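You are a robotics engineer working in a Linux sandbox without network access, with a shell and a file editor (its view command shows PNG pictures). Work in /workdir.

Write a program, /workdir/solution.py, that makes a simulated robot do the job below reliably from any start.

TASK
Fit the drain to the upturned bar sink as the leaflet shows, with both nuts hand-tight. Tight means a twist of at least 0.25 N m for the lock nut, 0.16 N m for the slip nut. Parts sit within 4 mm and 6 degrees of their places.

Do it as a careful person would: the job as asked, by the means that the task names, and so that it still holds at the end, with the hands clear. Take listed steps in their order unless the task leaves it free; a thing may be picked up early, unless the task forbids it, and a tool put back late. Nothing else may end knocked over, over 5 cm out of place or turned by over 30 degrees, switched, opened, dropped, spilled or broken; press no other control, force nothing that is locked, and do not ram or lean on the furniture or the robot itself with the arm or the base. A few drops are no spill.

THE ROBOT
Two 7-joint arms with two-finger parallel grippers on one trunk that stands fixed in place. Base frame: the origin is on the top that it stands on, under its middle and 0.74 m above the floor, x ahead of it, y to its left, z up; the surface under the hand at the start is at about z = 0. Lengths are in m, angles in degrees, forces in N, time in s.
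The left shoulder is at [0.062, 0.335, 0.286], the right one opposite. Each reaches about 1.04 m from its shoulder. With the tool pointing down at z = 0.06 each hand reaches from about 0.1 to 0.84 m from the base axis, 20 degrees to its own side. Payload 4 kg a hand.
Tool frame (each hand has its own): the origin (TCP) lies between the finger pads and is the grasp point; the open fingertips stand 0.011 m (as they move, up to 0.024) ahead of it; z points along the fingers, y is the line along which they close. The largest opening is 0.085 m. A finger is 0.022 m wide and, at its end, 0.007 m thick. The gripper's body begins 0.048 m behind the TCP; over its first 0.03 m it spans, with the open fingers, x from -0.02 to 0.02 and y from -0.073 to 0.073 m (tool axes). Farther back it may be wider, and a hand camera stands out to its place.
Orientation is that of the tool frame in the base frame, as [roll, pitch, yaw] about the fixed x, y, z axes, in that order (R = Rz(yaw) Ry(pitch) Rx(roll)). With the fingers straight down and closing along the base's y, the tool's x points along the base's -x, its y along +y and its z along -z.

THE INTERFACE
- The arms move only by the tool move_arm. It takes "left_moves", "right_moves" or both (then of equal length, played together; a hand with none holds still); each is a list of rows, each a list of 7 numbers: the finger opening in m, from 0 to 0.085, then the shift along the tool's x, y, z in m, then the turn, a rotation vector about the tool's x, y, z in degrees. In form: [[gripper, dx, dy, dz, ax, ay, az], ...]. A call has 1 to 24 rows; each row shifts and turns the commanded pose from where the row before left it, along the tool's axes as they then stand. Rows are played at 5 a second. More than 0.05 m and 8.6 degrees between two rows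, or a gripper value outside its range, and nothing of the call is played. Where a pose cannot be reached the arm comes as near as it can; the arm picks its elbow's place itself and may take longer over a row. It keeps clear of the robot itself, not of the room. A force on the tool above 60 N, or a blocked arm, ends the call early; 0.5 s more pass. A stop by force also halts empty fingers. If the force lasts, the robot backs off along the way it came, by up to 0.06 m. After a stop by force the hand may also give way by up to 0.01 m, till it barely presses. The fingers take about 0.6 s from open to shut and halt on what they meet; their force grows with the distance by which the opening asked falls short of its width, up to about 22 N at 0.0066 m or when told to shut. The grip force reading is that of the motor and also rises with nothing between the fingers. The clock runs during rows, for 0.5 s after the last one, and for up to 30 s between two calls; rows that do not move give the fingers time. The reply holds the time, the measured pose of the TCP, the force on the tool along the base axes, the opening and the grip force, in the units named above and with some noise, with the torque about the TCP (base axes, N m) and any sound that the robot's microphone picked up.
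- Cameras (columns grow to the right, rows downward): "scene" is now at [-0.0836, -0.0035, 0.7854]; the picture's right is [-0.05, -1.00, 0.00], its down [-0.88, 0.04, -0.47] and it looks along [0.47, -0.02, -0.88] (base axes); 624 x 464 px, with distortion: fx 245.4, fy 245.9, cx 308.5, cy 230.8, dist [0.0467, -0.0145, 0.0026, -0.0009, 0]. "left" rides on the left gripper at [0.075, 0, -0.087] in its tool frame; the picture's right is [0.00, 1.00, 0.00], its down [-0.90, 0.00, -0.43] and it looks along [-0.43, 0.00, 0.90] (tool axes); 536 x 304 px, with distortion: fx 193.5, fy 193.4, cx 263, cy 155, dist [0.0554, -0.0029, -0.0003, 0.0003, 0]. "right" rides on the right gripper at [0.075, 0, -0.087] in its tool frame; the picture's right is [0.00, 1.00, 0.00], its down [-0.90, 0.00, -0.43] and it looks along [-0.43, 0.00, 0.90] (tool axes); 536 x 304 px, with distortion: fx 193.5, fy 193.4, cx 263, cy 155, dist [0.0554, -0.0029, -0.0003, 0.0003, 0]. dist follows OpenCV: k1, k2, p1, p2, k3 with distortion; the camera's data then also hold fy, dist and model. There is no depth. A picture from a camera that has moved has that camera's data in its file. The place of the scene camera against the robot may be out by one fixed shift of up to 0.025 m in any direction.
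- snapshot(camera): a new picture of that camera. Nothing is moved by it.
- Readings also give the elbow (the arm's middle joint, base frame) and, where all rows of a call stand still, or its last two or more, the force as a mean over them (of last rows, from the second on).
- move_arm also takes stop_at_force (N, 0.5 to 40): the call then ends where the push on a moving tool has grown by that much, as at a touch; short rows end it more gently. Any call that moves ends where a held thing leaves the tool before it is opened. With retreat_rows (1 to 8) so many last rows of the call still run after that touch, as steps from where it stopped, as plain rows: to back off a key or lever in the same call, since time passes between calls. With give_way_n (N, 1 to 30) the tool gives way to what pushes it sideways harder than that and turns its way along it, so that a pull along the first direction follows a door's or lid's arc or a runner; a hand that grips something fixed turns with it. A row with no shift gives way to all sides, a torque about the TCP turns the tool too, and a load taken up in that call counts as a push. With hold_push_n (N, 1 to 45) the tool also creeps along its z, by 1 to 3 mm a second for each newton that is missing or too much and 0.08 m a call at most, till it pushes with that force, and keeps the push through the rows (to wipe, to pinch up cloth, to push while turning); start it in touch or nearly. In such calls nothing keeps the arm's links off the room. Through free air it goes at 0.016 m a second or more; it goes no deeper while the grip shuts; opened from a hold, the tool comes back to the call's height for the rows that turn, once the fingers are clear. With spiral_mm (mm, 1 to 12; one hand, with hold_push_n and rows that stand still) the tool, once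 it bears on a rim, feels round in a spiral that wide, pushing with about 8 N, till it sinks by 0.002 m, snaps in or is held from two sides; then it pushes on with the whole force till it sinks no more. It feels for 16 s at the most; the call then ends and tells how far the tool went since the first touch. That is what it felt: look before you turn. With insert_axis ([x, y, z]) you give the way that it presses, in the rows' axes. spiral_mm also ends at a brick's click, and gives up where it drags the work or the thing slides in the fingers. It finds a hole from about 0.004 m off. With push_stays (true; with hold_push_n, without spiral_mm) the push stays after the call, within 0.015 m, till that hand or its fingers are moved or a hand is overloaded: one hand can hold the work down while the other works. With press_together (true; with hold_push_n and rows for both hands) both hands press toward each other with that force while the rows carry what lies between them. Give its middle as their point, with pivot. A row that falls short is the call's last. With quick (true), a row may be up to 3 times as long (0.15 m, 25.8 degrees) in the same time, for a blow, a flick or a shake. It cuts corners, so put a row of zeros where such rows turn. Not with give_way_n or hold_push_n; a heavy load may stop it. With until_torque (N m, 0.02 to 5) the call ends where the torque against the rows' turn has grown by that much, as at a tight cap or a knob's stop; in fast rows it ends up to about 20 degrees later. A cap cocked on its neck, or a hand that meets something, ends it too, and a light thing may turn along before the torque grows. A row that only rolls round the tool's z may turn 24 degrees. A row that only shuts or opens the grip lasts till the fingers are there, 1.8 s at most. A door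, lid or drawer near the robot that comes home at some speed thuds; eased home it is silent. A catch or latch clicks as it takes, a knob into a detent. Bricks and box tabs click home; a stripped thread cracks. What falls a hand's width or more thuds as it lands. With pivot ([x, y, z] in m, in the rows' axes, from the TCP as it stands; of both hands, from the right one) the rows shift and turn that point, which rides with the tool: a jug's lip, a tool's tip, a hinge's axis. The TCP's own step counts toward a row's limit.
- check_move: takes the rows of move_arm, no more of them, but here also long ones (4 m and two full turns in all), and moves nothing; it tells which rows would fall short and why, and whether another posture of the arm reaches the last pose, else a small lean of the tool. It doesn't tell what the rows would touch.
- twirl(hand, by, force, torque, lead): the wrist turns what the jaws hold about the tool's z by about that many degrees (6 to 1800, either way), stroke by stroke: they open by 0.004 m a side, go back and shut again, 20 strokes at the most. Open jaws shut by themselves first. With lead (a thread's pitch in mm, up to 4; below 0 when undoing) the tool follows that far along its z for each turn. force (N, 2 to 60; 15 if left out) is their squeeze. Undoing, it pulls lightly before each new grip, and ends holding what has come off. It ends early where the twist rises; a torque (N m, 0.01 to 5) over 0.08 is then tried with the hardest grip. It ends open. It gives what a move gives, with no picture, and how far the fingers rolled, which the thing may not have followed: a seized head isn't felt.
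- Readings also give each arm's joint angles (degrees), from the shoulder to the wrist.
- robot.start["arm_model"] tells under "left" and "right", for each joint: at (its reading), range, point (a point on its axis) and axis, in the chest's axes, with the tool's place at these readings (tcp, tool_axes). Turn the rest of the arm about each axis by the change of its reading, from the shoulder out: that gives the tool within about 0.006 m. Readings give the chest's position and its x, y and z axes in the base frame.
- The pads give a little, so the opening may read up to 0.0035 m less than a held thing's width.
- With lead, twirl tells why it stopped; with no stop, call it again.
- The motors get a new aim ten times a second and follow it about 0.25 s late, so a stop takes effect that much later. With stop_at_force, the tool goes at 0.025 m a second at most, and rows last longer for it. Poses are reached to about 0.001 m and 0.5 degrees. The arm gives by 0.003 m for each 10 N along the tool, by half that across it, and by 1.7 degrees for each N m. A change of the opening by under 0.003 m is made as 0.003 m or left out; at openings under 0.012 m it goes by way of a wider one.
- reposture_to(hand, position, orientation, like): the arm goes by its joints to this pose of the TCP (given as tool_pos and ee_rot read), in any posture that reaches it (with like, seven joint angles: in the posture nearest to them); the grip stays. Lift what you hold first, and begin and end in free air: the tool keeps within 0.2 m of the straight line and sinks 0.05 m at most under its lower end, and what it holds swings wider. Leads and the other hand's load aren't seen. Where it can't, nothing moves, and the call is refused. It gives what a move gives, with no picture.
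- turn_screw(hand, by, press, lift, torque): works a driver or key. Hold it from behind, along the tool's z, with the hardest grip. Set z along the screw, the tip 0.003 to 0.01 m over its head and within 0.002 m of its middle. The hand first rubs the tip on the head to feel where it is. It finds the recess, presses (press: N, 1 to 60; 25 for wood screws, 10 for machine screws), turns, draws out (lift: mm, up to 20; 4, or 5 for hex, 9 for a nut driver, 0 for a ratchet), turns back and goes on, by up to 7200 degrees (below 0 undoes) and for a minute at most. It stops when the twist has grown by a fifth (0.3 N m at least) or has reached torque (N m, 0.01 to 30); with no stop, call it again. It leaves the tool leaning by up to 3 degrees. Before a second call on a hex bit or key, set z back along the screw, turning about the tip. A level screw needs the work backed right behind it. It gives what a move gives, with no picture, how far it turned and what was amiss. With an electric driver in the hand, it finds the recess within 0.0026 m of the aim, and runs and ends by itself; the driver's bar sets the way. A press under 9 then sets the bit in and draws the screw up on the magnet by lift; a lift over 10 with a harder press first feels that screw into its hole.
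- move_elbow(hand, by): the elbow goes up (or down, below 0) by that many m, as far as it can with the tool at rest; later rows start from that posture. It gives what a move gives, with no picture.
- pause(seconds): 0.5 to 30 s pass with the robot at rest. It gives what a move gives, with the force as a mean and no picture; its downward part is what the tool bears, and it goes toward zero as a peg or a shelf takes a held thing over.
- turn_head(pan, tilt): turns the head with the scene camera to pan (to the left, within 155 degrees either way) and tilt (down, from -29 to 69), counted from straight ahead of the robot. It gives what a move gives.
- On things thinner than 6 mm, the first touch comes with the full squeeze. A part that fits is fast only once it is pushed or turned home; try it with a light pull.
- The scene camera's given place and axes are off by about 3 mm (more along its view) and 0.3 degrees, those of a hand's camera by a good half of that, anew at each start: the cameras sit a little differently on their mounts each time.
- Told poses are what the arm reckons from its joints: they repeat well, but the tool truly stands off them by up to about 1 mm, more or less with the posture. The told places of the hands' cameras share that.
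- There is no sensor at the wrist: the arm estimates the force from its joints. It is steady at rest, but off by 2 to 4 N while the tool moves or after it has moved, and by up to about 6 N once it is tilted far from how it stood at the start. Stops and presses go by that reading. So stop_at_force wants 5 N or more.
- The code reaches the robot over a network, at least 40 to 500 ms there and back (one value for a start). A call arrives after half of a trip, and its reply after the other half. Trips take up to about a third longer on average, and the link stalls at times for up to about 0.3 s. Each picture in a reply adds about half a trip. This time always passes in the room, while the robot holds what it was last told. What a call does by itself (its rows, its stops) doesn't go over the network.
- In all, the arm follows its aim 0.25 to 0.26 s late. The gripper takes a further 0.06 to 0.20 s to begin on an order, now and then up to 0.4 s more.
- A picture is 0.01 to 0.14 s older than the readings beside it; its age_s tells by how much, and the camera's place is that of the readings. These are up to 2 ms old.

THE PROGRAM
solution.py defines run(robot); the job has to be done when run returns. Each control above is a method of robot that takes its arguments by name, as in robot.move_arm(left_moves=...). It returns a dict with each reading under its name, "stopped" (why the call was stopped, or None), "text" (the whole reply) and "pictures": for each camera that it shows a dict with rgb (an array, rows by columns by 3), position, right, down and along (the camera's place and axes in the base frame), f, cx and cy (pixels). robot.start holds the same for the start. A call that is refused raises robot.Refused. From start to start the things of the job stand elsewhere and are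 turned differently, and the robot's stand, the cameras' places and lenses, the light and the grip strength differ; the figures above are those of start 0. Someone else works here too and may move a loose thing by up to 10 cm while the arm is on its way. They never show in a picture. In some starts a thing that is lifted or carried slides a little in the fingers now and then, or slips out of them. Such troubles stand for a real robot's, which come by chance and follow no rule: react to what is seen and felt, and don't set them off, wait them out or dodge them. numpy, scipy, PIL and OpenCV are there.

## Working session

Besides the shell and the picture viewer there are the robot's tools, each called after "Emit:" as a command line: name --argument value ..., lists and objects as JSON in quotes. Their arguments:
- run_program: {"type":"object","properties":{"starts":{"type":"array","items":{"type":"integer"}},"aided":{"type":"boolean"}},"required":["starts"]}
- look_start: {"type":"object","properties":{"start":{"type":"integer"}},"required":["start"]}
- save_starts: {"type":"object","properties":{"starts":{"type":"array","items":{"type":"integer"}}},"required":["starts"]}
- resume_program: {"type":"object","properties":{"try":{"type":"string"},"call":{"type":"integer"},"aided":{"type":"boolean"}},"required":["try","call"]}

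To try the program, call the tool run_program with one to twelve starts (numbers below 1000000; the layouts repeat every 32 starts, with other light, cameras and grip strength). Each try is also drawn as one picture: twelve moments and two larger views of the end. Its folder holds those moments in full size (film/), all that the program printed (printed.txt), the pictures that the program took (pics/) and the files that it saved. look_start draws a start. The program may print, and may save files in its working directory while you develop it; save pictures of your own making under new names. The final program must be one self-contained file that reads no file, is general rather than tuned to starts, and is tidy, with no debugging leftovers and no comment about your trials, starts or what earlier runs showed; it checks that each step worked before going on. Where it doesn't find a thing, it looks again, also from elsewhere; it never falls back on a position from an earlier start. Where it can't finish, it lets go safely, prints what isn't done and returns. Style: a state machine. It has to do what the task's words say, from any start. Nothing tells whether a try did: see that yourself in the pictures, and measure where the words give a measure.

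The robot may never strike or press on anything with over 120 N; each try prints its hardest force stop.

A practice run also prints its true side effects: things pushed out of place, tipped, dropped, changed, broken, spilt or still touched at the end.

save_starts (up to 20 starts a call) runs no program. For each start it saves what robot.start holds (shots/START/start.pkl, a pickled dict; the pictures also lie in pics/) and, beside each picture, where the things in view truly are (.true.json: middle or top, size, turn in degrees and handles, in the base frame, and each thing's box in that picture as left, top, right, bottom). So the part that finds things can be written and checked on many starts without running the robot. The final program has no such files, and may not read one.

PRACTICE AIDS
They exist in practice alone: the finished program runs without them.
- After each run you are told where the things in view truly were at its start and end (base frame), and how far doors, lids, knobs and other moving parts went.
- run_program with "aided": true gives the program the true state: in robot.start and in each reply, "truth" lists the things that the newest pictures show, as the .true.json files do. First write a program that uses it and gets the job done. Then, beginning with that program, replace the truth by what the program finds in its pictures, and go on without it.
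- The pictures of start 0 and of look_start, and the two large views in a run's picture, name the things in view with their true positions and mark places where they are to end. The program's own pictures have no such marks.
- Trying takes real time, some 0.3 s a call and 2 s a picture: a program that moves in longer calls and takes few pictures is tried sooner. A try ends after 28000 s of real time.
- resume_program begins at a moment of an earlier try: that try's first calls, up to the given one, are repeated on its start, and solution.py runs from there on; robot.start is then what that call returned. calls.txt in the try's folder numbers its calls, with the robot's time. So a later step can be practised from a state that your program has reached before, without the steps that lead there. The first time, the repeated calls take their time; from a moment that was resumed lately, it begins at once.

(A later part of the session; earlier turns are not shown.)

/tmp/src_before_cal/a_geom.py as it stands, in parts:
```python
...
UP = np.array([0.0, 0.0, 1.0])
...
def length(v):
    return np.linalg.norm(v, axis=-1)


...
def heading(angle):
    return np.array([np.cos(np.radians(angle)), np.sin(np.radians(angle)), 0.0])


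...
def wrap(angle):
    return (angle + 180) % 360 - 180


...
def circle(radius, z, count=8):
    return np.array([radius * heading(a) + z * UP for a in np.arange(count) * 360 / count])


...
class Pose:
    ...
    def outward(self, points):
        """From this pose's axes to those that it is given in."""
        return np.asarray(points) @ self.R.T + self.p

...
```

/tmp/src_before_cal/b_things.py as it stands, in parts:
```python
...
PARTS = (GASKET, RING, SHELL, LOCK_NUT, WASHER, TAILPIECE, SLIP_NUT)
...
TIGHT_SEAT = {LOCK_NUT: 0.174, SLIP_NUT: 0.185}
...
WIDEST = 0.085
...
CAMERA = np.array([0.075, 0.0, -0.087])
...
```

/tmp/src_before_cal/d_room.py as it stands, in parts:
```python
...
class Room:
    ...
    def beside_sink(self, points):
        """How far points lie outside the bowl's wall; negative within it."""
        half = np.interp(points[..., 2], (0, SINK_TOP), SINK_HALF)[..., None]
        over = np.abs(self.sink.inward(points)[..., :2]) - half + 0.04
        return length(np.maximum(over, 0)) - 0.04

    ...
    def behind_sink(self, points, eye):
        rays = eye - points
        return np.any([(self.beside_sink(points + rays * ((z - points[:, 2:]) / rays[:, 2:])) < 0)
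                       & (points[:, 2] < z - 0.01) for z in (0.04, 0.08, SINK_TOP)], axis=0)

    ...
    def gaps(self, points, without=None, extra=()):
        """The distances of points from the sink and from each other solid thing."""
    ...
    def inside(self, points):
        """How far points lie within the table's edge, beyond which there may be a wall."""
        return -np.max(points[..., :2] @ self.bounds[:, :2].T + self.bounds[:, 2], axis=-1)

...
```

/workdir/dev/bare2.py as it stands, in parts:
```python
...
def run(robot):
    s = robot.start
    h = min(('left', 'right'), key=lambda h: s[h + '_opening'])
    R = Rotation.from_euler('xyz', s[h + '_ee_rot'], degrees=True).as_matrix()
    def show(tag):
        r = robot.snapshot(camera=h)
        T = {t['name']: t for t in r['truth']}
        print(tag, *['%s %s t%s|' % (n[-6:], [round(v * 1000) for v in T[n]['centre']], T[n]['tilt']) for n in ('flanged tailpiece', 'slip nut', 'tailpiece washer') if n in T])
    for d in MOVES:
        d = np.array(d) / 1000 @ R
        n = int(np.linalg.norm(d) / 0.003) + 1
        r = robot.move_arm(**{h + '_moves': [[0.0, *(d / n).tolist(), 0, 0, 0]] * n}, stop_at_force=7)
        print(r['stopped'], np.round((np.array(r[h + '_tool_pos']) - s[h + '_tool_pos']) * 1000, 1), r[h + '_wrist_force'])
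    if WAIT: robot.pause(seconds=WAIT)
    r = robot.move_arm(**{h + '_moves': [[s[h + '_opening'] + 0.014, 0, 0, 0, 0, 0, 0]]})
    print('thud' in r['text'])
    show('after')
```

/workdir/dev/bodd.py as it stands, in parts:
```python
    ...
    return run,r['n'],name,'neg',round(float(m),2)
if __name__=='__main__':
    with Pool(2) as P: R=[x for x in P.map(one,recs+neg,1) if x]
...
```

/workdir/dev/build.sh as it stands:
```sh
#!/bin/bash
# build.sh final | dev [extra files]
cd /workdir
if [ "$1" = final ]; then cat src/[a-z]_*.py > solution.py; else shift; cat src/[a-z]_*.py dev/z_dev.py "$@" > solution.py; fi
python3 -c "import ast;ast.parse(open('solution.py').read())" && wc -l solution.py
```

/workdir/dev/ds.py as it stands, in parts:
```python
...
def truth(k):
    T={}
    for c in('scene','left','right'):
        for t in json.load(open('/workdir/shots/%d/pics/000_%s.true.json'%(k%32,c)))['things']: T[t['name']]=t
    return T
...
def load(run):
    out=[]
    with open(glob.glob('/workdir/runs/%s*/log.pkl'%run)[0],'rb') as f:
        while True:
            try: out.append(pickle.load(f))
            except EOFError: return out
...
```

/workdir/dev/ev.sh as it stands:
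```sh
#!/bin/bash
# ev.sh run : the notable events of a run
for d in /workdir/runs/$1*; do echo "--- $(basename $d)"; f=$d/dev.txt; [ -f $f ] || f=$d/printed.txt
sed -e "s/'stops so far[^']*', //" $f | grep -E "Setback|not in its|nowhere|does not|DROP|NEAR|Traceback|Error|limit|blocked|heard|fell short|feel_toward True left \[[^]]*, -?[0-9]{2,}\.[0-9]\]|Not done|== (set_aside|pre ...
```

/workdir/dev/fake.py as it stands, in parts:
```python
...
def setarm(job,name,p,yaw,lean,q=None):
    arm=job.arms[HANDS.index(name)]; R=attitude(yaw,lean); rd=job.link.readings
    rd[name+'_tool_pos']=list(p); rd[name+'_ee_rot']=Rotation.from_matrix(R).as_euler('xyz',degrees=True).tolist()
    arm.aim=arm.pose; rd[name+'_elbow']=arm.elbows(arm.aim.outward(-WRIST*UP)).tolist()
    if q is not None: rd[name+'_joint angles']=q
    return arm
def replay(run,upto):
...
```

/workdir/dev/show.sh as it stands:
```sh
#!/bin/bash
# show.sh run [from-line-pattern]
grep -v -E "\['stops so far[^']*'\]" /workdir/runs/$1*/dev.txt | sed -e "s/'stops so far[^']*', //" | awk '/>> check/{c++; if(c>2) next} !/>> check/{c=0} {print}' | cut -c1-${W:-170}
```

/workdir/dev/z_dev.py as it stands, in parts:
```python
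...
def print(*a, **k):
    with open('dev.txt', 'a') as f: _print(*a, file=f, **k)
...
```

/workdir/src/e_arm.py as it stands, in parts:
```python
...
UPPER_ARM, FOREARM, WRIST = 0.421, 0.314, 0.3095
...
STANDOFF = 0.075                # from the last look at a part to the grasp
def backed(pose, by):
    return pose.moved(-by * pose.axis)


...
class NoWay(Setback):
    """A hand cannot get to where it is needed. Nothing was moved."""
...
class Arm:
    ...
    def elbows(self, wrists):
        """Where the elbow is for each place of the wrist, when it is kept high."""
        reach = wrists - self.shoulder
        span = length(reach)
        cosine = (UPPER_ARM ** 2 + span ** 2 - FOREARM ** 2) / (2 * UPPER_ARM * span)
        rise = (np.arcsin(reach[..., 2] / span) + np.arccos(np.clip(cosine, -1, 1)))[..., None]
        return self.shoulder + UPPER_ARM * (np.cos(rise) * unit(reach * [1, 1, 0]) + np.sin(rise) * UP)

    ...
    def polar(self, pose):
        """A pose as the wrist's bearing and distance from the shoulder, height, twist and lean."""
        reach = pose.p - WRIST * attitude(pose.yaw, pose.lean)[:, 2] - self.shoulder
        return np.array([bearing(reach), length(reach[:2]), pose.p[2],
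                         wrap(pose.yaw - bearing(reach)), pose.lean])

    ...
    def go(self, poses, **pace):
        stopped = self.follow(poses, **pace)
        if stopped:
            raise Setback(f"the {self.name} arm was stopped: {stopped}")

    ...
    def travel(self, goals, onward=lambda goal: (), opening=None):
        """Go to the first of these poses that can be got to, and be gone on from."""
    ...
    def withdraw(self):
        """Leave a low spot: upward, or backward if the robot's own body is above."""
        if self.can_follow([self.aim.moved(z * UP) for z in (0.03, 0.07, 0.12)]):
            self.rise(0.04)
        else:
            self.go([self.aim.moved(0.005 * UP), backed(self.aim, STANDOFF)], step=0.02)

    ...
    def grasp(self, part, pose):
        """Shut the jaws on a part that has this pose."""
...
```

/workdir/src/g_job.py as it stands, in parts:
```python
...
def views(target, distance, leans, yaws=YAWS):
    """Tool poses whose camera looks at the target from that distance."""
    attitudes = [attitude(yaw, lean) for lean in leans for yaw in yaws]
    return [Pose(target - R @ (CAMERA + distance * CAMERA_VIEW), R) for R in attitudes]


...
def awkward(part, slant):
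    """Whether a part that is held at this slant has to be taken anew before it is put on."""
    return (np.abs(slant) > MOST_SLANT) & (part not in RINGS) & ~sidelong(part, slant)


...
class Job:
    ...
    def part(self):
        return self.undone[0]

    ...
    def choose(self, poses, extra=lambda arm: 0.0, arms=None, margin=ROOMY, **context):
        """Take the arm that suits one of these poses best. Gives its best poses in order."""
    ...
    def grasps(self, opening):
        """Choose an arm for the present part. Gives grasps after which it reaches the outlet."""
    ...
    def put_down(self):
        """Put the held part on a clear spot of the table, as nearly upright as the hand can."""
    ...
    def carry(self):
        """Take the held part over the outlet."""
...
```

Emit:
resume_program --try "085_start76" --call 284 --aided true

```text
start 76: the program ran to its end; ended at 785 s after 174 calls; force stops 0; side effects: none; picture: runs/090_start76/film.png
truly, at the start (base frame, m): rubber gasket middle [0.197, 0.367, 0.02], turned -71.0 degrees; friction ring middle [0.242, 0.239, 0.019], turned -71.0 degrees; lock shell middle [0.321, -0.311, 0.021], turned 180.0 degrees; tailpiece washer middle [0.277, -0.428, 0.006], turned -65.0 degrees; flanged tailpiece middle [0.409, -0.435, 0.038], turned -175.0 degrees; lock nut middle [0.195, -0.313, 0.005], turned -111.0 degrees; slip nut middle [0.267, -0.544, 0.008], turned 149.0 degrees; bar sink middle [0.36, -0.03, 0.097], turned -90.0 degrees; sink clip carton middle [0.68, -0.51, 0.04], turned -97.0 degrees; drain leaflet middle [0.606, 0.364, 0.133], turned -74.0 degrees
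truly, at the end (base frame, m): rubber gasket middle [0.357, -0.03, 0.129], turned -93.0 degrees; friction ring middle [0.358, -0.03, 0.131], turned -74.0 degrees; lock shell middle [0.358, -0.03, 0.153], turned 166.0 degrees; tailpiece washer middle [0.357, -0.03, 0.196], turned -69.0 degrees; flanged tailpiece middle [0.358, -0.031, 0.233], turned 177.0 degrees; lock nut middle [0.358, -0.03, 0.178], turned 169.0 degrees; slip nut middle [0.358, -0.03, 0.193], turned -14.0 degrees; drain leaflet middle [0.606, 0.364, 0.133], turned -74.0 degrees; seal rest middle [0.22, 0.303, 0.009], turned -71.0 degrees
The drain is fitted and both nuts are tight.
```

```bash
cd /workdir && ls runs | tail -3 && grep -n "def fit_beside\|def tube_offset\|def slip_over" src/*.py && dev/build.sh dev && W=160 dev/show.sh 090 | awk '/== carry/{f=1} /== tighten/{f=0} f' | grep -E "from_above|tube|feel|== (slip|set)"
```

```text
088_start74
089_start76
090_start76
src/f_eyes.py:8:def fit_beside(picture, outline_at, guess, shifts, spread, either=False):
src/f_eyes.py:241:def tube_offset(room, picture, nut):
src/g_job.py:500:    def slip_over(self):
2218 solution.py
== slip_over [slip nut] call 49 t=576
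    50 fit_from_above SLIDE [-2.5, -0.5, -2.1] 0.0  at [359.8, -35.5, 295.3] tilt 0 err [-0.2, -1.5, -0.2] (true tilt 0)
    50 tube_offset [-0.5, -0.8, -0.0]
    54 right feel_toward False left [0.2, 0.0, -3.7] F [-1.5, -0.4, 5.7] foot 0.1917
```

Emit:
run_program --starts '[77,78,79,80,81,82,83,84,85,86,87,88]' --aided true

```text
start 77: the program ran to its end; ended at 889 s after 569 calls; force stops 0; side effects: none; picture: runs/091_start77/film.png
truly, at the start (base frame, m): rubber gasket middle [0.421, 0.375, 0.02], turned -95.0 degrees; friction ring middle [0.408, 0.24, 0.019], turned -95.0 degrees; lock shell middle [0.297, -0.276, 0.021], turned -75.0 degrees; tailpiece washer middle [0.39, -0.53, 0.006], turned -53.0 degrees; flanged tailpiece middle [0.146, -0.225, 0.038], turned 103.0 degrees; lock nut middle [0.448, -0.413, 0.005], turned 114.0 degrees; slip nut middle [0.257, -0.409, 0.008], turned 103.0 degrees; bar sink middle [0.36, -0.03, 0.097], turned -90.0 degrees
truly, at the end (base frame, m): rubber gasket middle [0.36, -0.029, 0.129], turned -142.0 degrees; friction ring middle [0.36, -0.028, 0.131], turned -102.0 degrees; lock shell middle [0.361, -0.029, 0.153], turned -83.0 degrees; flanged tailpiece middle [0.361, -0.029, 0.233], turned 101.0 degrees; lock nut middle [0.361, -0.029, 0.178], turned 102.0 degrees; slip nut middle [0.361, -0.029, 0.193], turned 117.0 degrees; drain leaflet middle [0.655, 0.314, 0.133], turned -85.0 degrees; seal rest middle [0.415, 0.308, 0.009], turned -95.0 degrees
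Setback: the friction ring slipped out of the jaws.
Setback: the friction ring slipped out of the jaws.
Setback: the lock shell slipped out of the jaws.
Setback: the lock shell slipped out of the jaws.
Setback: the lock shell slipped out of the jaws.
Setback: the lock nut slipped out of the jaws.
Setback: the lock nut slipped out of the jaws.
The drain is fitted and both nuts are tight.

start 78: the program ran to its end; ended at 717 s after 434 calls; force stops 0; side effects: none; picture: runs/091_start78/film.png
truly, at the start (base frame, m): rubber gasket middle [0.225, 0.339, 0.02], turned -67.0 degrees; friction ring middle [0.277, 0.214, 0.019], turned -67.0 degrees; lock shell middle [0.213, -0.272, 0.021], turned -112.0 degrees; tailpiece washer middle [0.276, -0.463, 0.006], turned -122.0 degrees; flanged tailpiece middle [0.484, -0.246, 0.038], turned 12.0 degrees; lock nut middle [0.626, -0.195, 0.005], turned -141.0 degrees; slip nut middle [0.446, -0.446, 0.008], turned 72.0 degrees; bar sink middle [0.36, -0.03, 0.097], turned -90.0 degrees; drain leaflet middle [0.646, 0.269, 0.133], turned -95.0 degrees
truly, at the end (base frame, m): rubber gasket middle [0.357, -0.031, 0.129], turned -75.0 degrees; friction ring middle [0.359, -0.031, 0.131], turned -72.0 degrees; lock shell middle [0.358, -0.031, 0.153], turned -115.0 degrees; tailpiece washer middle [0.358, -0.031, 0.196], turned -121.0 degrees; flanged tailpiece middle [0.358, -0.031, 0.233], turned 11.0 degrees; lock nut middle [0.358, -0.031, 0.178], turned -158.0 degrees; slip nut middle [0.358, -0.031, 0.193], turned 110.0 degrees; seal rest middle [0.251, 0.277, 0.009], turned -67.0 degrees
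The drain is fitted and both nuts are tight.

start 79: the program ran to its end; ended at 864 s after 428 calls; force stops 0; side effects: none; picture: runs/091_start79/film.png
truly, at the start (base frame, m): rubber gasket middle [0.212, 0.26, 0.02], turned -96.0 degrees; friction ring middle [0.198, 0.125, 0.019], turned -96.0 degrees; lock shell middle [0.2, -0.434, 0.021], turned 124.0 degrees; tailpiece washer middle [0.352, -0.325, 0.006], turned 8.0 degrees; flanged tailpiece middle [0.436, -0.354, 0.038], turned -169.0 degrees; lock nut middle [0.382, -0.489, 0.005], turned 90.0 degrees; slip nut middle [0.291, -0.571, 0.008], turned -104.0 degrees; bar sink middle [0.31, -0.13, 0.097], turned -90.0 degrees; drain leaflet middle [0.611, 0.133, 0.133], turned -83.0 degrees; sink clip carton middle [0.63, -0.61, 0.04], turned -97.0 degrees
truly, at the end (base frame, m): rubber gasket middle [0.308, -0.131, 0.129], turned -101.0 degrees; friction ring middle [0.308, -0.131, 0.131], turned -101.0 degrees; lock shell middle [0.307, -0.131, 0.153], turned 122.0 degrees; flanged tailpiece middle [0.307, -0.131, 0.233], turned -170.0 degrees; lock nut middle [0.307, -0.131, 0.178], turned 65.0 degrees; slip nut middle [0.307, -0.131, 0.193], turned -40.0 degrees
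The drain is fitted and both nuts are tight.

start 80: the program ran to its end; ended at 821 s after 447 calls; force stops 0; side effects: none; picture: runs/091_start80/film.png
truly, at the start (base frame, m): rubber gasket middle [0.278, 0.322, 0.02], turned -90.0 degrees; friction ring middle [0.278, 0.186, 0.019], turned -90.0 degrees; lock shell middle [0.204, -0.317, 0.021], turned -82.0 degrees; tailpiece washer middle [0.199, -0.519, 0.006], turned -34.0 degrees; flanged tailpiece middle [0.555, -0.271, 0.038], turned -147.0 degrees; lock nut middle [0.467, -0.498, 0.005], turned 167.0 degrees; slip nut middle [0.351, -0.365, 0.008], turned 126.0 degrees; bar sink middle [0.31, -0.08, 0.097], turned -90.0 degrees; drain leaflet middle [0.594, 0.304, 0.133], turned -93.0 degrees; sink clip carton middle [0.63, -0.56, 0.04], turned -97.0 degrees
truly, at the end (base frame, m): rubber gasket middle [0.309, -0.083, 0.129], turned -91.0 degrees; friction ring middle [0.309, -0.082, 0.131], turned -93.0 degrees; lock shell middle [0.308, -0.082, 0.153], turned -87.0 degrees; flanged tailpiece middle [0.308, -0.083, 0.233], turned -137.0 degrees; lock nut middle [0.308, -0.082, 0.178], turned -154.0 degrees; slip nut middle [0.308, -0.082, 0.193], turned 125.0 degrees; seal rest middle [0.278, 0.254, 0.009], turned -90.0 degrees; drain leaflet middle [0.594, 0.304, 0.133], turned -93.0 degrees
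The drain is fitted and both nuts are tight.

start 81: the program ran to its end; ended at 977 s after 468 calls; force stops 0; side effects: none; picture: runs/091_start81/film.png
truly, at the start (base frame, m): rubber gasket middle [0.22, 0.308, 0.02], turned -70.0 degrees; friction ring middle [0.266, 0.18, 0.019], turned -70.0 degrees; lock shell middle [0.544, -0.295, 0.021], turned -88.0 degrees; tailpiece washer middle [0.406, -0.362, 0.006], turned -159.0 degrees; flanged tailpiece middle [0.442, -0.467, 0.038], turned 36.0 degrees; lock nut middle [0.214, -0.315, 0.005], turned -43.0 degrees; slip nut middle [0.199, -0.532, 0.008], turned -111.0 degrees; bar sink middle [0.31, -0.08, 0.097], turned -90.0 degrees; sink clip carton middle [0.63, -0.56, 0.04], turned -97.0 degrees
truly, at the end (base frame, m): rubber gasket middle [0.306, -0.077, 0.129], turned -80.0 degrees; friction ring middle [0.306, -0.077, 0.131], turned -75.0 degrees; lock shell middle [0.307, -0.077, 0.153], turned -91.0 degrees; flanged tailpiece middle [0.307, -0.077, 0.233], turned 35.0 degrees; lock nut middle [0.307, -0.077, 0.178], turned -57.0 degrees; slip nut middle [0.307, -0.077, 0.193], turned -107.0 degrees; drain leaflet middle [0.54, 0.328, 0.133], turned -82.0 degrees; seal rest middle [0.243, 0.244, 0.009], turned -70.0 degrees
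The tailpiece washer is not in its place.
The drain is fitted and both nuts are tight.

start 82: the program ran to its end; ended at 847 s after 490 calls; force stops 0; side effects: none; picture: runs/091_start82/film.png
truly, at the start (base frame, m): rubber gasket middle [0.284, 0.325, 0.02], turned -87.0 degrees; friction ring middle [0.292, 0.19, 0.019], turned -87.0 degrees; lock shell middle [0.414, -0.328, 0.021], turned -82.0 degrees; tailpiece washer middle [0.288, -0.332, 0.006], turned -10.0 degrees; flanged tailpiece middle [0.303, -0.531, 0.038], turned 90.0 degrees; lock nut middle [0.449, -0.473, 0.005], turned -36.0 degrees; slip nut middle [0.085, -0.194, 0.008], turned -93.0 degrees; bar sink middle [0.31, -0.08, 0.097], turned -90.0 degrees; sink clip carton middle [0.63, -0.56, 0.04], turned -97.0 degrees
truly, at the end (base frame, m): rubber gasket middle [0.31, -0.081, 0.129], turned -87.0 degrees; friction ring middle [0.31, -0.08, 0.131], turned -83.0 degrees; lock shell middle [0.311, -0.081, 0.153], turned -88.0 degrees; flanged tailpiece middle [0.311, -0.082, 0.233], turned 128.0 degrees; lock nut middle [0.311, -0.081, 0.178], turned -55.0 degrees; slip nut middle [0.311, -0.081, 0.193], turned -94.0 degrees; drain leaflet middle [0.543, 0.304, 0.133], turned -94.0 degrees; seal rest middle [0.288, 0.258, 0.009], turned -87.0 degrees
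Setback: the lock nut slipped out of the jaws.
The drain is fitted and both nuts are tight.

start 83: the program ran to its end; ended at 1053 s after 594 calls; force stops 0; side effects: none; picture: runs/091_start83/film.png
truly, at the start (base frame, m): rubber gasket middle [0.295, 0.375, 0.02], turned -121.0 degrees; friction ring middle [0.224, 0.259, 0.019], turned -121.0 degrees; lock shell middle [0.369, -0.324, 0.021], turned -126.0 degrees; tailpiece washer middle [0.197, -0.455, 0.006], turned -95.0 degrees; flanged tailpiece middle [0.556, -0.377, 0.038], turned 98.0 degrees; lock nut middle [0.127, -0.188, 0.005], turned -142.0 degrees; slip nut middle [0.24, -0.34, 0.008], turned -74.0 degrees; bar sink middle [0.36, -0.03, 0.097], turned -90.0 degrees
truly, at the end (base frame, m): rubber gasket middle [0.357, -0.03, 0.129], turned -131.0 degrees; friction ring middle [0.357, -0.031, 0.131], turned -131.0 degrees; lock shell middle [0.358, -0.03, 0.153], turned -130.0 degrees; flanged tailpiece middle [0.358, -0.031, 0.233], turned 101.0 degrees; lock nut middle [0.358, -0.03, 0.178], turned -166.0 degrees; slip nut middle [0.358, -0.03, 0.193], turned -54.0 degrees; drain leaflet middle [0.6, 0.376, 0.133], turned -102.0 degrees; seal rest middle [0.26, 0.317, 0.009], turned -121.0 degrees
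Setback: the tailpiece slipped out of the jaws.
Setback: the tailpiece slipped out of the jaws.
The tailpiece is not in its place.
The drain is fitted and both nuts are tight.

start 84: the program ran to its end; ended at 260 s after 152 calls; force stops 0; side effects: none; picture: runs/091_start84/film.png
truly, at the start (base frame, m): rubber gasket middle [0.617, 0.423, 0.02], turned -136.0 degrees; friction ring middle [0.52, 0.328, 0.019], turned -136.0 degrees; lock shell middle [0.002, 0.19, 0.021], turned -30.0 degrees; tailpiece washer middle [0.018, -0.124, 0.006], turned -67.0 degrees; flanged tailpiece middle [0.099, -0.165, 0.038], turned -41.0 degrees; lock nut middle [0.126, 0.031, 0.005], turned 127.0 degrees; slip nut middle [0.244, -0.104, 0.008], turned -48.0 degrees; bar sink middle [0.304, 0.149, 0.097], turned -135.0 degrees; seal rest middle [0.568, 0.376, 0.009], turned -136.0 degrees; drain leaflet middle [0.76, 0.252, 0.133], turned -126.0 degrees
truly, at the end (base frame, m): rubber gasket middle [0.303, 0.149, 0.129], turned -133.0 degrees; friction ring middle [0.304, 0.148, 0.131], turned -131.0 degrees; lock shell middle [-0.054, 0.259, 0.021], turned -28.0 degrees; tailpiece washer middle [0.018, -0.124, 0.006], turned -67.0 degrees; flanged tailpiece middle [0.099, -0.165, 0.038], turned -41.0 degrees; lock nut middle [0.126, 0.031, 0.005], turned 127.0 degrees; bar sink middle [0.304, 0.149, 0.097], turned -135.0 degrees
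Setback: neither hand can get to where it is needed.
Setback: neither hand can get to where it is needed.
Setback: neither hand can get to where it is needed.
Setback: neither hand can get to where it is needed.
Setback: neither hand can get to where it is needed.
Setback: neither hand can get to where it is needed.
Setback: neither hand can get to where it is needed.
Setback: neither hand can get to where it is needed.
Setback: neither hand can get to where it is needed.
Not done: the lock shell is not fitted.
Not done: the lock nut is not fitted.
Not done: the tailpiece washer is not fitted.
Not done: the tailpiece is not fitted.
Not done: the slip nut is not fitted.

start 85: the program ran to its end; ended at 944 s after 546 calls; force stops 0; side effects: none; picture: runs/091_start85/film.png
truly, at the start (base frame, m): rubber gasket middle [0.227, 0.36, 0.02], turned -105.0 degrees; friction ring middle [0.192, 0.228, 0.019], turned -105.0 degrees; lock shell middle [0.201, -0.279, 0.021], turned -86.0 degrees; tailpiece washer middle [0.569, -0.429, 0.006], turned 125.0 degrees; flanged tailpiece middle [0.503, -0.349, 0.038], turned -39.0 degrees; lock nut middle [0.533, -0.248, 0.005], turned -97.0 degrees; slip nut middle [0.332, -0.292, 0.008], turned 15.0 degrees; bar sink middle [0.36, -0.03, 0.097], turned -90.0 degrees; drain leaflet middle [0.475, 0.346, 0.133], turned -90.0 degrees
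truly, at the end (base frame, m): rubber gasket middle [0.361, -0.03, 0.129], turned -110.0 degrees; friction ring middle [0.361, -0.029, 0.131], turned -109.0 degrees; lock shell middle [0.36, -0.029, 0.153], turned -92.0 degrees; flanged tailpiece middle [0.361, -0.029, 0.233], turned -44.0 degrees; lock nut middle [0.36, -0.029, 0.178], turned -86.0 degrees; slip nut middle [0.36, -0.029, 0.193], turned -35.0 degrees; drain leaflet middle [0.475, 0.346, 0.133], turned -90.0 degrees; seal rest middle [0.21, 0.294, 0.009], turned -105.0 degrees
Setback: the lock nut slipped out of the jaws.
Setback: the lock nut slipped out of the jaws.
Setback: the tailpiece washer slipped out of the jaws.
The tailpiece washer is not in its place.
The drain is fitted and both nuts are tight.

start 86: the program ran to its end; ended at 858 s after 482 calls; force stops 0; side effects: none; picture: runs/091_start86/film.png
truly, at the start (base frame, m): rubber gasket middle [0.245, 0.391, 0.02], turned -78.0 degrees; friction ring middle [0.273, 0.258, 0.019], turned -78.0 degrees; lock shell middle [0.304, -0.265, 0.021], turned -20.0 degrees; tailpiece washer middle [0.206, -0.396, 0.006], turned -20.0 degrees; flanged tailpiece middle [0.217, -0.505, 0.038], turned -86.0 degrees; lock nut middle [0.52, -0.31, 0.005], turned -15.0 degrees; slip nut middle [0.113, -0.176, 0.008], turned 115.0 degrees; bar sink middle [0.36, -0.03, 0.097], turned -90.0 degrees
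truly, at the end (base frame, m): rubber gasket middle [0.357, -0.03, 0.129], turned -71.0 degrees; friction ring middle [0.357, -0.03, 0.131], turned -81.0 degrees; lock shell middle [0.357, -0.029, 0.153], turned -25.0 degrees; flanged tailpiece middle [0.357, -0.03, 0.233], turned -95.0 degrees; lock nut middle [0.357, -0.029, 0.178], turned 7.0 degrees; slip nut middle [0.357, -0.029, 0.193], turned 107.0 degrees; drain leaflet middle [0.499, 0.383, 0.133], turned -96.0 degrees; seal rest middle [0.259, 0.324, 0.009], turned -78.0 degrees
The drain is fitted and both nuts are tight.

start 87: the program ran to its end; ended at 880 s after 483 calls; force stops 0; side effects: none; picture: runs/091_start87/film.png
truly, at the start (base frame, m): rubber gasket middle [0.202, 0.356, 0.02], turned -58.0 degrees; friction ring middle [0.274, 0.241, 0.019], turned -58.0 degrees; lock shell middle [0.255, -0.339, 0.021], turned 170.0 degrees; tailpiece washer middle [0.429, -0.339, 0.006], turned 9.0 degrees; flanged tailpiece middle [0.265, -0.481, 0.038], turned -13.0 degrees; lock nut middle [0.634, -0.208, 0.005], turned 20.0 degrees; slip nut middle [0.371, -0.488, 0.008], turned 62.0 degrees; bar sink middle [0.36, -0.03, 0.097], turned -90.0 degrees
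truly, at the end (base frame, m): rubber gasket middle [0.357, -0.029, 0.129], turned -66.0 degrees; friction ring middle [0.357, -0.029, 0.131], turned -66.0 degrees; lock shell middle [0.356, -0.03, 0.153], turned 169.0 degrees; tailpiece washer middle [0.357, -0.03, 0.196], turned 8.0 degrees; flanged tailpiece middle [0.357, -0.03, 0.233], turned -17.0 degrees; lock nut middle [0.356, -0.03, 0.178], turned 8.0 degrees; slip nut middle [0.356, -0.03, 0.193], turned 87.0 degrees; drain leaflet middle [0.476, 0.368, 0.133], turned -91.0 degrees; seal rest middle [0.238, 0.299, 0.009], turned -58.0 degrees
The tailpiece washer is not in its place.
Setback: the slip nut slipped out of the jaws.
The drain is fitted and both nuts are tight.

start 88: the program ran to its end; ended at 768 s after 410 calls; force stops 0; side effects: none; picture: runs/091_start88/film.png
truly, at the start (base frame, m): rubber gasket middle [0.69, -0.381, 0.02], turned 145.0 degrees; friction ring middle [0.578, -0.303, 0.019], turned 145.0 degrees; lock shell middle [0.117, -0.071, 0.021], turned 32.0 degrees; tailpiece washer middle [0.262, 0.043, 0.006], turned 179.0 degrees; flanged tailpiece middle [0.097, 0.073, 0.038], turned -99.0 degrees; lock nut middle [0.436, 0.014, 0.005], turned -137.0 degrees; slip nut middle [0.354, 0.128, 0.008], turned 112.0 degrees; bar sink middle [0.29, -0.233, 0.097], turned 135.0 degrees; drain leaflet middle [0.452, -0.635, 0.133], turned 119.0 degrees; seal rest middle [0.634, -0.342, 0.009], turned 145.0 degrees
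truly, at the end (base frame, m): rubber gasket middle [0.29, -0.234, 0.129], turned 139.0 degrees; friction ring middle [0.29, -0.232, 0.131], turned 144.0 degrees; lock shell middle [0.291, -0.233, 0.153], turned 30.0 degrees; flanged tailpiece middle [0.291, -0.233, 0.233], turned -98.0 degrees; lock nut middle [0.291, -0.233, 0.178], turned -150.0 degrees; slip nut middle [0.291, -0.233, 0.193], turned 84.0 degrees; drain leaflet middle [0.452, -0.635, 0.133], turned 119.0 degrees
The drain is fitted and both nuts are tight.
```

```bash
cd /workdir && W=170 dev/show.sh 091_start84 | awk '/find \[lock shell/{f=1} f' | head -50; W=130 N=14 dev/ev.sh 091 | grep -v "slipped out"
```

```text
== find [lock shell] call 95 t=166
    99 left travel [0.415 0.535 0.38 ] yaw 30 lean 0 q [-27, 13, 5, 78, -1, 89, 1]
    103 right travel [0.274 0.147 0.256] yaw 3 lean 25 q [76, 27, -7, 86, 31, 65, -91]
    108 right travel [0.29  0.123 0.256] yaw 63 lean 25 q [55, 15, -10, 105, 5, 35, -4]
    113 right travel [0.319 0.124 0.256] yaw 123 lean 25 q [37, 28, -14, 86, -20, 62, 82]
    114 mount_error 3 views [0.4, 0.6, 0.1] [-0.04  0.09  0.  ] sink [302.7, 148.3]
    118 right travel [0.037 0.175 0.179] yaw 135 lean 25 q [73, 26, -10, 105, -26, 37, 73]
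    119 best_match lock shell e3 0.99 at [0.7, 190.3, 0.0] tilt 0 err [-1.3, 0.3, 0.0] (true tilt 0)
== fetch [lock shell] call 119 t=202
== pick [lock shell] call 119 t=202
    122 left travel [0.35 0.62 0.38] yaw 45 lean 0 q [-36, 13, 12, 78, -3, 89, 3]
    125 right travel [0.001 0.19  0.128] yaw 135 lean 0 q [100, 39, 6, 86, -4, 56, 42]
    126 again 0.88 at [1.0, 190.4, 0.0] tilt 0 err [-1.0, 0.4, 0.0] (true tilt 0)
    128 right feel_toward False left [0.5, 0.3, 0.4] F [2.3, -1.4, -0.9]
    130 again -0.03 at [1.5, 190.3, -0.0] tilt 0 err [55.5, -66.7, -0.0] (true tilt 0)
    130 best_match lock shell W e3 0.98 at [-54.1, 256.9, 0.0] tilt 0 err [-0.1, -0.1, 0.0] (true tilt 0)
== pick [lock shell] call 131 t=229
    135 right travel [-0.054  0.257  0.128] yaw -165 lean 0 q [98, 48, -7, 66, 6, 66, 91]
    136 again 0.90 at [-55.2, 256.7, 0.0] tilt 0 err [-1.2, -0.3, 0.0] (true tilt 0)
    138 right feel_toward False left [0.1, -0.6, 0.2] F [3.0, -2.0, -0.9]
    140 again 0.94 at [-55.0, 257.3, -0.0] tilt 0 err [-1.0, 0.3, -0.0] (true tilt 0)
    141 right grasp opening 0.0580 force 43.5 held [0.1, 0.0, 52.9] slant -0
== carry [lock shell] call 143 t=247
Setback: the right hand has no way to where it is needed.
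== recover [lock shell] call 143 t=247
== set_aside [lock shell] call 145 t=249
Setback: neither hand can get to where it is needed.
== recover [lock shell] call 145 t=249
== set_aside [lock shell] call 145 t=249
Setback: neither hand can get to where it is needed.
== recover [lock shell] call 145 t=249
== set_aside [lock shell] call 145 t=249
Setback: neither hand can get to where it is needed.
== recover [lock shell] call 145 t=249
== set_aside [lock shell] call 145 t=249
Setback: neither hand can get to where it is needed.
== recover [lock shell] call 145 t=249
== set_aside [lock shell] call 145 t=249
Setback: neither hand can get to where it is needed.
== recover [lock shell] call 145 t=249
== set_aside [lock shell] call 145 t=249
Setback: neither hand can get to where it is needed.
== recover [lock shell] call 145 t=249
== set_aside [lock shell] call 145 t=249
Setback: neither hand can get to where it is needed.
== recover [lock shell] call 145 t=249
== set_aside [lock shell] call 145 t=249
Setback: neither hand can get to where it is needed.
== recover [lock shell] call 145 t=249
== set_aside [lock shell] call 145 t=249
--- 091_start77
    403 left feel_toward True left [0.1, 0.3, -10.9] F [0.6, -0.1, 0.1] foot 0.2019
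    407 left feel_toward True left [0.1, -0.3, -10.6] F [0.2, -0.3, -0.3] foot 0.2016
--- 091_start78
--- 091_start79
--- 091_start80
--- 091_start81
The tailpiece washer is not in its place.
--- 091_start82
--- 091_start83
== set_aside [tailpiece] call 319 t=571
== set_aside [tailpiece] call 368 t=665
The tailpiece is not in its place.
--- 091_start84
Setback: the right hand has no way to where it is needed.
== set_aside [lock shell] call 145 t=249
Setback: neither hand can get to where it is needed.
== set_aside [lock shell] call 145 t=249
Setback: neither hand can get to where it is needed.
== set_aside [lock shell] call 145 t=249
Setback: neither hand can get to where it is needed.
== set_aside [lock shell] call 145 t=249
Setback: neither hand can get to where it is needed.
== set_aside [lock shell] call 145 t=249
Setback: neither hand can get to where it is needed.
== set_aside [lock shell] call 145 t=249
Setback: neither hand can get to where it is needed.
== set_aside [lock shell] call 145 t=249
--- 091_start85
   ## NEAR 278 right pick {'sink clip carton': (np.float64(0.007), [0.57, -0.432, 0.03])}
   ## NEAR 279 right pick {'sink clip carton': (np.float64(0.007), [0.57, -0.432, 0.03])}
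   ## NEAR 280 right pick {'sink clip carton': (np.float64(0.007), [0.57, -0.432, 0.03])}
   ## NEAR 282 right pick {'sink clip carton': (np.float64(0.012), [0.57, -0.432, 0.03])}
   ## NEAR 284 right pick {'sink clip carton': (np.float64(0.017), [0.57, -0.432, 0.07])}
     >> 289 move_arm ['heard: thud']
The tailpiece washer is not in its place.
== set_aside [tailpiece washer] call 325 t=575
--- 091_start86
    306 right feel_toward True left [-0.9, -0.7, -11.0] F [-0.3, -0.3, 2.8] foot 0.2020
    310 right feel_toward True left [0.5, 0.3, -10.8] F [-0.4, -0.7, 2.6] foot 0.2018
    314 right feel_toward True left [-0.0, -0.1, -10.8] F [-1.0, -0.6, 3.2] foot 0.2018
--- 091_start87
The tailpiece washer is not in its place.
--- 091_start88
```

View /workdir/runs/091_start84/film.png

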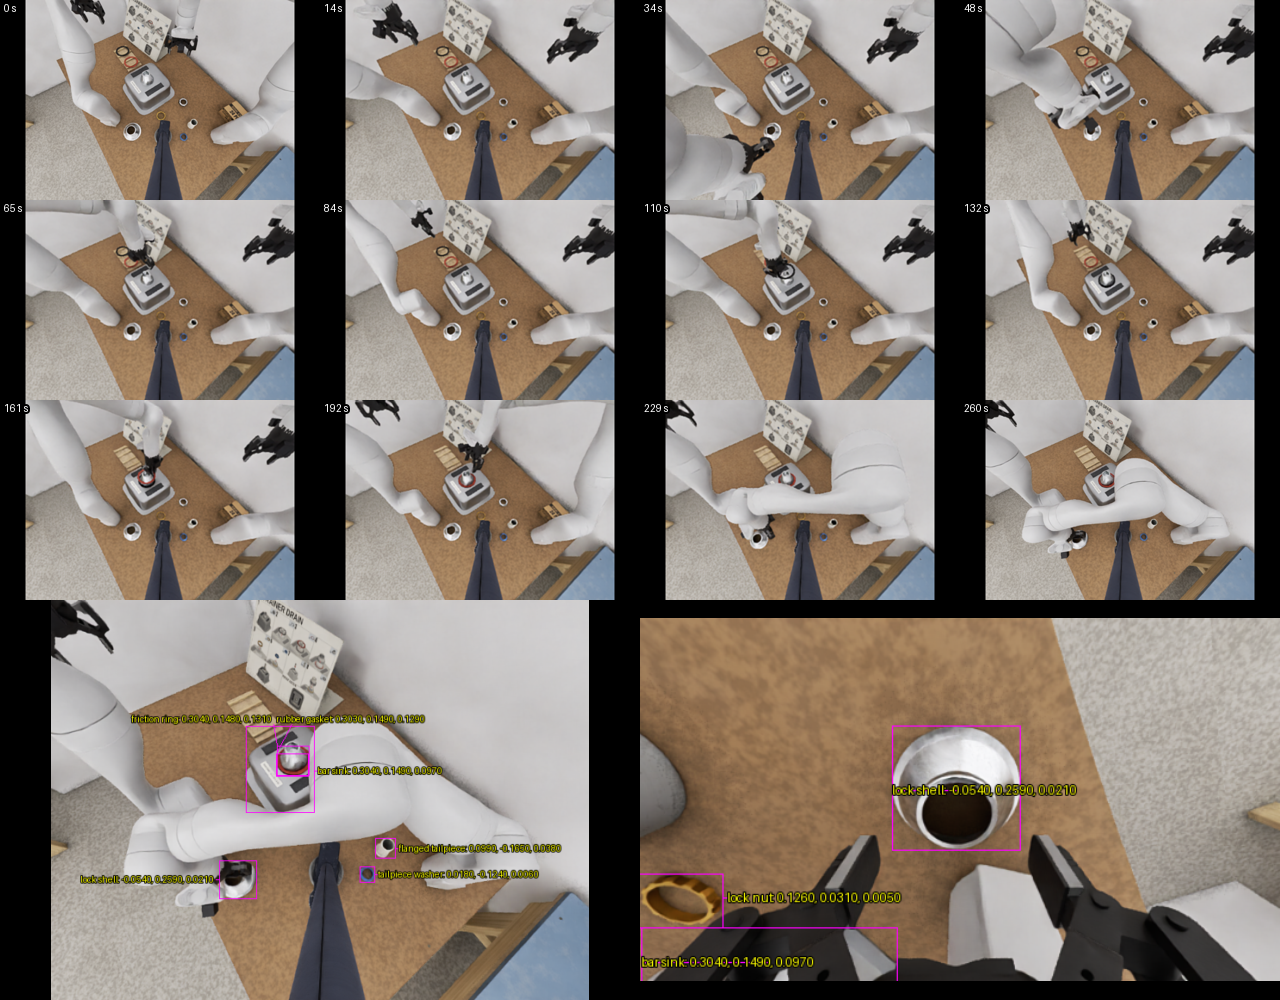

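```bash
cd /workdir/dev && ls -lt *.py *.sh | awk '{print $5,$6,$7,$8,$9}' | head -70; grep -l "class Fake\|class Sim\|class Mock" *.py
```

```text
1862 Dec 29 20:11 e.py
1971 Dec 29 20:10 t2.py
882 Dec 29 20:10 t.py
1085 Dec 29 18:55 drops.py
7623 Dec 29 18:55 z_dev.py
1030 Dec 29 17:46 bare2.py
643 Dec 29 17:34 bare.py
3369 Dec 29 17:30 x12.py
70 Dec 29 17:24 p.py
706 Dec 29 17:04 x10.py
71 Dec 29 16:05 x11.py
127 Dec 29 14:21 x9.py
2357 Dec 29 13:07 bodd.py
191 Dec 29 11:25 x8.py
135 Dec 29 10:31 x7.py
251 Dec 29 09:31 x6.py
1477 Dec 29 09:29 bwash.py
1410 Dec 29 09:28 bseat.py
1686 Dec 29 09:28 bbrass.py
464 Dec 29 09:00 ev.sh
1520 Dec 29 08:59 fake.py
231 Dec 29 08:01 x5.py
439 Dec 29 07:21 resume.py
229 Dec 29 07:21 show.sh
259 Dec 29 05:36 x3.py
2216 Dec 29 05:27 x4.py
1741 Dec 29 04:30 x2.py
289 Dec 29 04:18 ed.py
2895 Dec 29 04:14 ds.py
2058 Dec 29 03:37 bench.py
1161 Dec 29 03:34 bheld.py
621 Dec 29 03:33 showfalse.py
2591 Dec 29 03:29 cal.py
2460 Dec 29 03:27 calpad.py
1082 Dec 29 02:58 x_truth.py
1421 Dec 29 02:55 x1.py
271 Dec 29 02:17 build.sh
5539 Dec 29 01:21 lib0.py
1212 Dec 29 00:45 vis.py
783 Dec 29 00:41 mont.py
510 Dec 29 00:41 lay.py
```

```bash
cd /workdir/dev && cat fake.py; cat p.py; cat lay.py; ls ../shots | wc -l; ls ../shots/20 ../shots/20/pics; python3 - <<'EOF'
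import json
for k in range(32):
    T={}
    for c in('scene','left','right'):
        for t in json.load(open('/workdir/shots/%d/pics/000_%s.true.json'%(k,c)))['things']: T[t['name']]=t
    print(k,T['bar sink']['centre'][:2],end='; ')
EOF
```

```text
from ds import *
S0=pickle.load(open('/workdir/shots/0/start.pkl','rb'))
class FR:
    class Refused(Exception): pass
    def __init__(s): s.start=dict(S0)
def setarm(job,name,p,yaw,lean,q=None):
    arm=job.arms[HANDS.index(name)]; R=attitude(yaw,lean); rd=job.link.readings
    rd[name+'_tool_pos']=list(p); rd[name+'_ee_rot']=Rotation.from_matrix(R).as_euler('xyz',degrees=True).tolist()
    arm.aim=arm.pose; rd[name+'_elbow']=arm.elbows(arm.aim.outward(-WRIST*UP)).tolist()
    if q is not None: rd[name+'_joint angles']=q
    return arm
def replay(run,upto):
    job=Job(FR()); room=job.room; L=[r for r in load(run) if r['n']<=upto]
    r=L[-1]; room.sink=Pose(*r['sink']); room.fitted={NAMES[k]:v for k,v in r['fitted'].items()}
    T={}
    for r in L: T.update(r['truth'])
    for p in PARTS:
        if p not in room.fitted and p.name in T: room.loose[p]=Pose(np.array(T[p.name]['centre'])-p.height/2*UP,np.eye(3))
    for r in L:
        if r['state'] in('survey','find','pick','check'): room.note(rpic(r))
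    return job,T
def freemap(room,paths=(),s=4):
    ims=[]
    for k in range(len(room.free)):
        im=np.dstack([np.where(room.leeway[k]>0,255,0)]*3).astype(np.uint8); im[room.inside(room.cells)<0]=(120,60,60)
        im=cv2.resize(im[::-1,::-1],None,fx=s,fy=s,interpolation=0)
        for path,c in paths:
            for p in path:
                i,j=(p[:2]-room.CORNER)/room.CELL
                cv2.circle(im,(int((159.5-j)*s),int((127.5-i)*s)),2,c,-1)
        ims.append(im)
    return ims
MODE, HEIGHT, TRIALS, RADII, SEED = 'drop', 0.199, 20, (1, 1.5, 2), 2
import json,glob,pickle
for s in range(32):
    T={}
    for c in ['scene','left','right']:
        for t in json.load(open(f'shots/{s}/pics/000_{c}.true.json'))['things']:
            T.setdefault(t['name'],t)
    d=pickle.load(open(f'shots/{s}/start.pkl','rb'))
    print('--',s,d['left_tool_pos'],d['right_tool_pos'],d['head pan, tilt'],d['pictures']['scene']['position'],d['chest position'])
    for n in sorted(T): t=T[n]; print('   ',n.ljust(20),t['centre'],t['size'],t['yaw'],t['tilt'],t['foot_top_z'])
32
../shots/20:
pics
start.pkl

../shots/20/pics:
000_left.json
000_left.png
000_left.true.json
000_right.json
000_right.png
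000_right.true.json
000_scene.json
000_scene.png
000_scene.true.json
0 [0.36, -0.03]; 1 [0.36, -0.03]; 2 [0.36, -0.03]; 3 [0.36, -0.23]; 4 [0.31, -0.08]; 5 [0.36, -0.23]; 6 [0.36, -0.08]; 7 [0.29, -0.233]; 8 [0.36, -0.23]; 9 [0.29, -0.233]; 10 [0.31, -0.08]; 11 [0.36, -0.03]; 12 [0.36, -0.03]; 13 [0.36, -0.03]; 14 [0.36, -0.03]; 15 [0.31, -0.13]; 16 [0.31, -0.08]; 17 [0.31, -0.08]; 18 [0.31, -0.08]; 19 [0.36, -0.03]; 20 [0.304, 0.149]; 21 [0.36, -0.03]; 22 [0.36, -0.03]; 23 [0.36, -0.03]; 24 [0.29, -0.233]; 25 [0.36, -0.03]; 26 [0.36, -0.03]; 27 [0.36, -0.08]; 28 [0.36, -0.03]; 29 [0.36, -0.03]; 30 [0.36, -0.03]; 31 [0.375, 0.149]; 
```

```bash
cd /workdir/dev && cat > plan.py <<'EOF'
from fake import *
import copy
def follow(self,poses,*a,**k):
    for pose in poses:
        tw=self.polar(pose)[3]; q=self.joints; w=self.sense*q[6]; q[6]=self.sense*(w+wrap(tw-w)); self.link.readings[self.name+'_joint angles']=q.tolist()
    pose=poses[-1]; rd=self.link.readings; rd[self.name+'_tool_pos']=pose.p.tolist(); rd[self.name+'_ee_rot']=Rotation.from_matrix(pose.R).as_euler('xyz',degrees=True).tolist()
    self.aim=pose; rd[self.name+'_elbow']=self.elbows(pose.outward(-WRIST*UP)).tolist()
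Arm.follow=follow; Arm.can_follow=lambda s,p:True; Arm.straighten=lambda s:None
def trial(job,part,place):
    room=job.room; pose=Pose(place,np.eye(3)); room.loose[part]=pose; stage='look'
    try:
        poses=[p for more in (0,.07,.2) for p in views(place,0.29+more,(25,10,0))]
        costs=[room.behind_sink(place+circle(0.04,0),eye).sum()+120*(length(eye-place)-0.29) for eye in (p.outward(CAMERA) for p in poses)]
        goals=job.choose(poses,lambda arm:costs,None,opening=WIDEST); job.arm.travel(goals,opening=WIDEST)
        stage='grasps'; opening=min(part.width+0.022,WIDEST)
        for k in range(6):
            goals=[backed(g,STANDOFF) for g in job.grasps(opening)]; arm=job.arm
            job.attempts.append((part,backed(goals[0],-STANDOFF)))
            try: goal=arm.travel(goals,opening=WIDEST); break
            except NoWay:
                if k==5: stage='way in'; raise
        arm.go([backed(goal,-STANDOFF)]); job.link.readings[arm.name+'_opening']=part.width; arm.grasp(part,pose); del room.loose[part]; arm.withdraw()
        stage='carry'
        if awkward(part,arm.slant): raise NoWay('awkward')
        job.carry(); return 'ok' if k==0 else 'ok later'
    except NoWay as e:
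        if stage!='carry': return stage
        try: job.put_down(); return 'aside '+str(e)[:12]
        except NoWay: return 'STUCK '+str(e)[:12]
if __name__=='__main__':
    rng=np.random.default_rng(int(sys.argv[2])); N=int(sys.argv[1])
    for run in sys.argv[3:]:
        L=load(run); upto=[r['n'] for r in L if r['part']=='lock shell'][0]
        base,T=replay(run,upto); st=pickle.load(open('/workdir/shots/%d/start.pkl'%(int(run[9:])%32),'rb')); base.room.pan=st['head pan, tilt'][0]
        T0=truth(int(run[9:])); base.link.readings={k:v for k,v in base.link.readings.items() if k!='pictures'}; base.link.robot=None
        for p in PARTS[2:]:
            t=T0.get(p.name) or T0.get('flanged '+p.name) or T.get(p.name)
            if t: base.room.loose[p]=Pose(np.array([*t['centre'][:2],0.]),np.eye(3))
        base.arms[0].room=base.arms[1].room=base.room
        for a,s in zip(base.arms,(1,-1)): setarm(base,a.name,a.shoulder*[1,1,0]+[0.2,0.2*s,0.38],45*s,0,[0]*7)
        C=Counter(); t0=time.time()
        for i in range(N):
            job=copy.deepcopy(base,{id(p):p for p in PARTS}); part=PARTS[2+i%5]; room=job.room
            for p in PARTS[:PARTS.index(part)]: room.fitted[p]=TIGHT_SEAT.get(p,p.seat); job.tight.add(p); room.loose.pop(p,None)
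            if part not in room.loose: continue
            at=room.loose.pop(part).p
            for _ in range(50):
                place=at+rng.uniform(0.04,0.1)*heading(rng.uniform(0,360))
                if room.gaps(place[None]+0.01*UP).min()>part.radius+0.02 and room.inside(place)>0.06 and room.beside_sink(place)>part.radius+0.04: break
            r=trial(job,part,place); C[r]+=1
            if r[:2]!='ok': print('  ',part.name,np.round(place,3),r,job.arm.name,np.round(job.arm.aim.p,3),round(job.arm.aim.yaw),round(job.arm.aim.lean))
        print(run,dict(C),'%.0fs'%(time.time()-t0),flush=True)
EOF
grep -l . ../runs/*_start{31,63}/log.pkl; (python3 plan.py 60 1 091_start84 091_start88 > /tmp/p1.txt 2>&1 &) ; timeout 550 python3 plan.py 60 1 053_start63 085_start73 2>&1 | tail -40; cat /tmp/p1.txt
```

```text
../runs/040_start31/log.pkl
../runs/049_start63/log.pkl
Traceback (most recent call last):
  File "/workdir/dev/plan.py", line 33, in <module>
    L=load(run); upto=[r['n'] for r in L if r['part']=='lock shell'][0]
  File "/workdir/dev/ds.py", line 37, in load
    with open(glob.glob('/workdir/runs/%s*/log.pkl'%run)[0],'rb') as f:
              ~~~~~~~~~~~~~~~~~~~~~~~~~~~~~~~~~~~~~~~~~~^^^
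IndexError: list index out of range
```

```bash
cd /workdir/dev && timeout 560 python3 plan.py 60 1 049_start63 085_start73 2>&1 | tail -40; cat /tmp/p1.txt
```

```text
049_start63 {'ok': 60} 32s
   tailpiece [-0.021 -0.229  0.   ] aside the left han left [-0.081 -0.149  0.144] -60 -8
085_start73 {'ok': 59, 'aside the left han': 1} 35s
091_start84 {'ok': 60} 34s
091_start88 {'ok': 60} 32s
```

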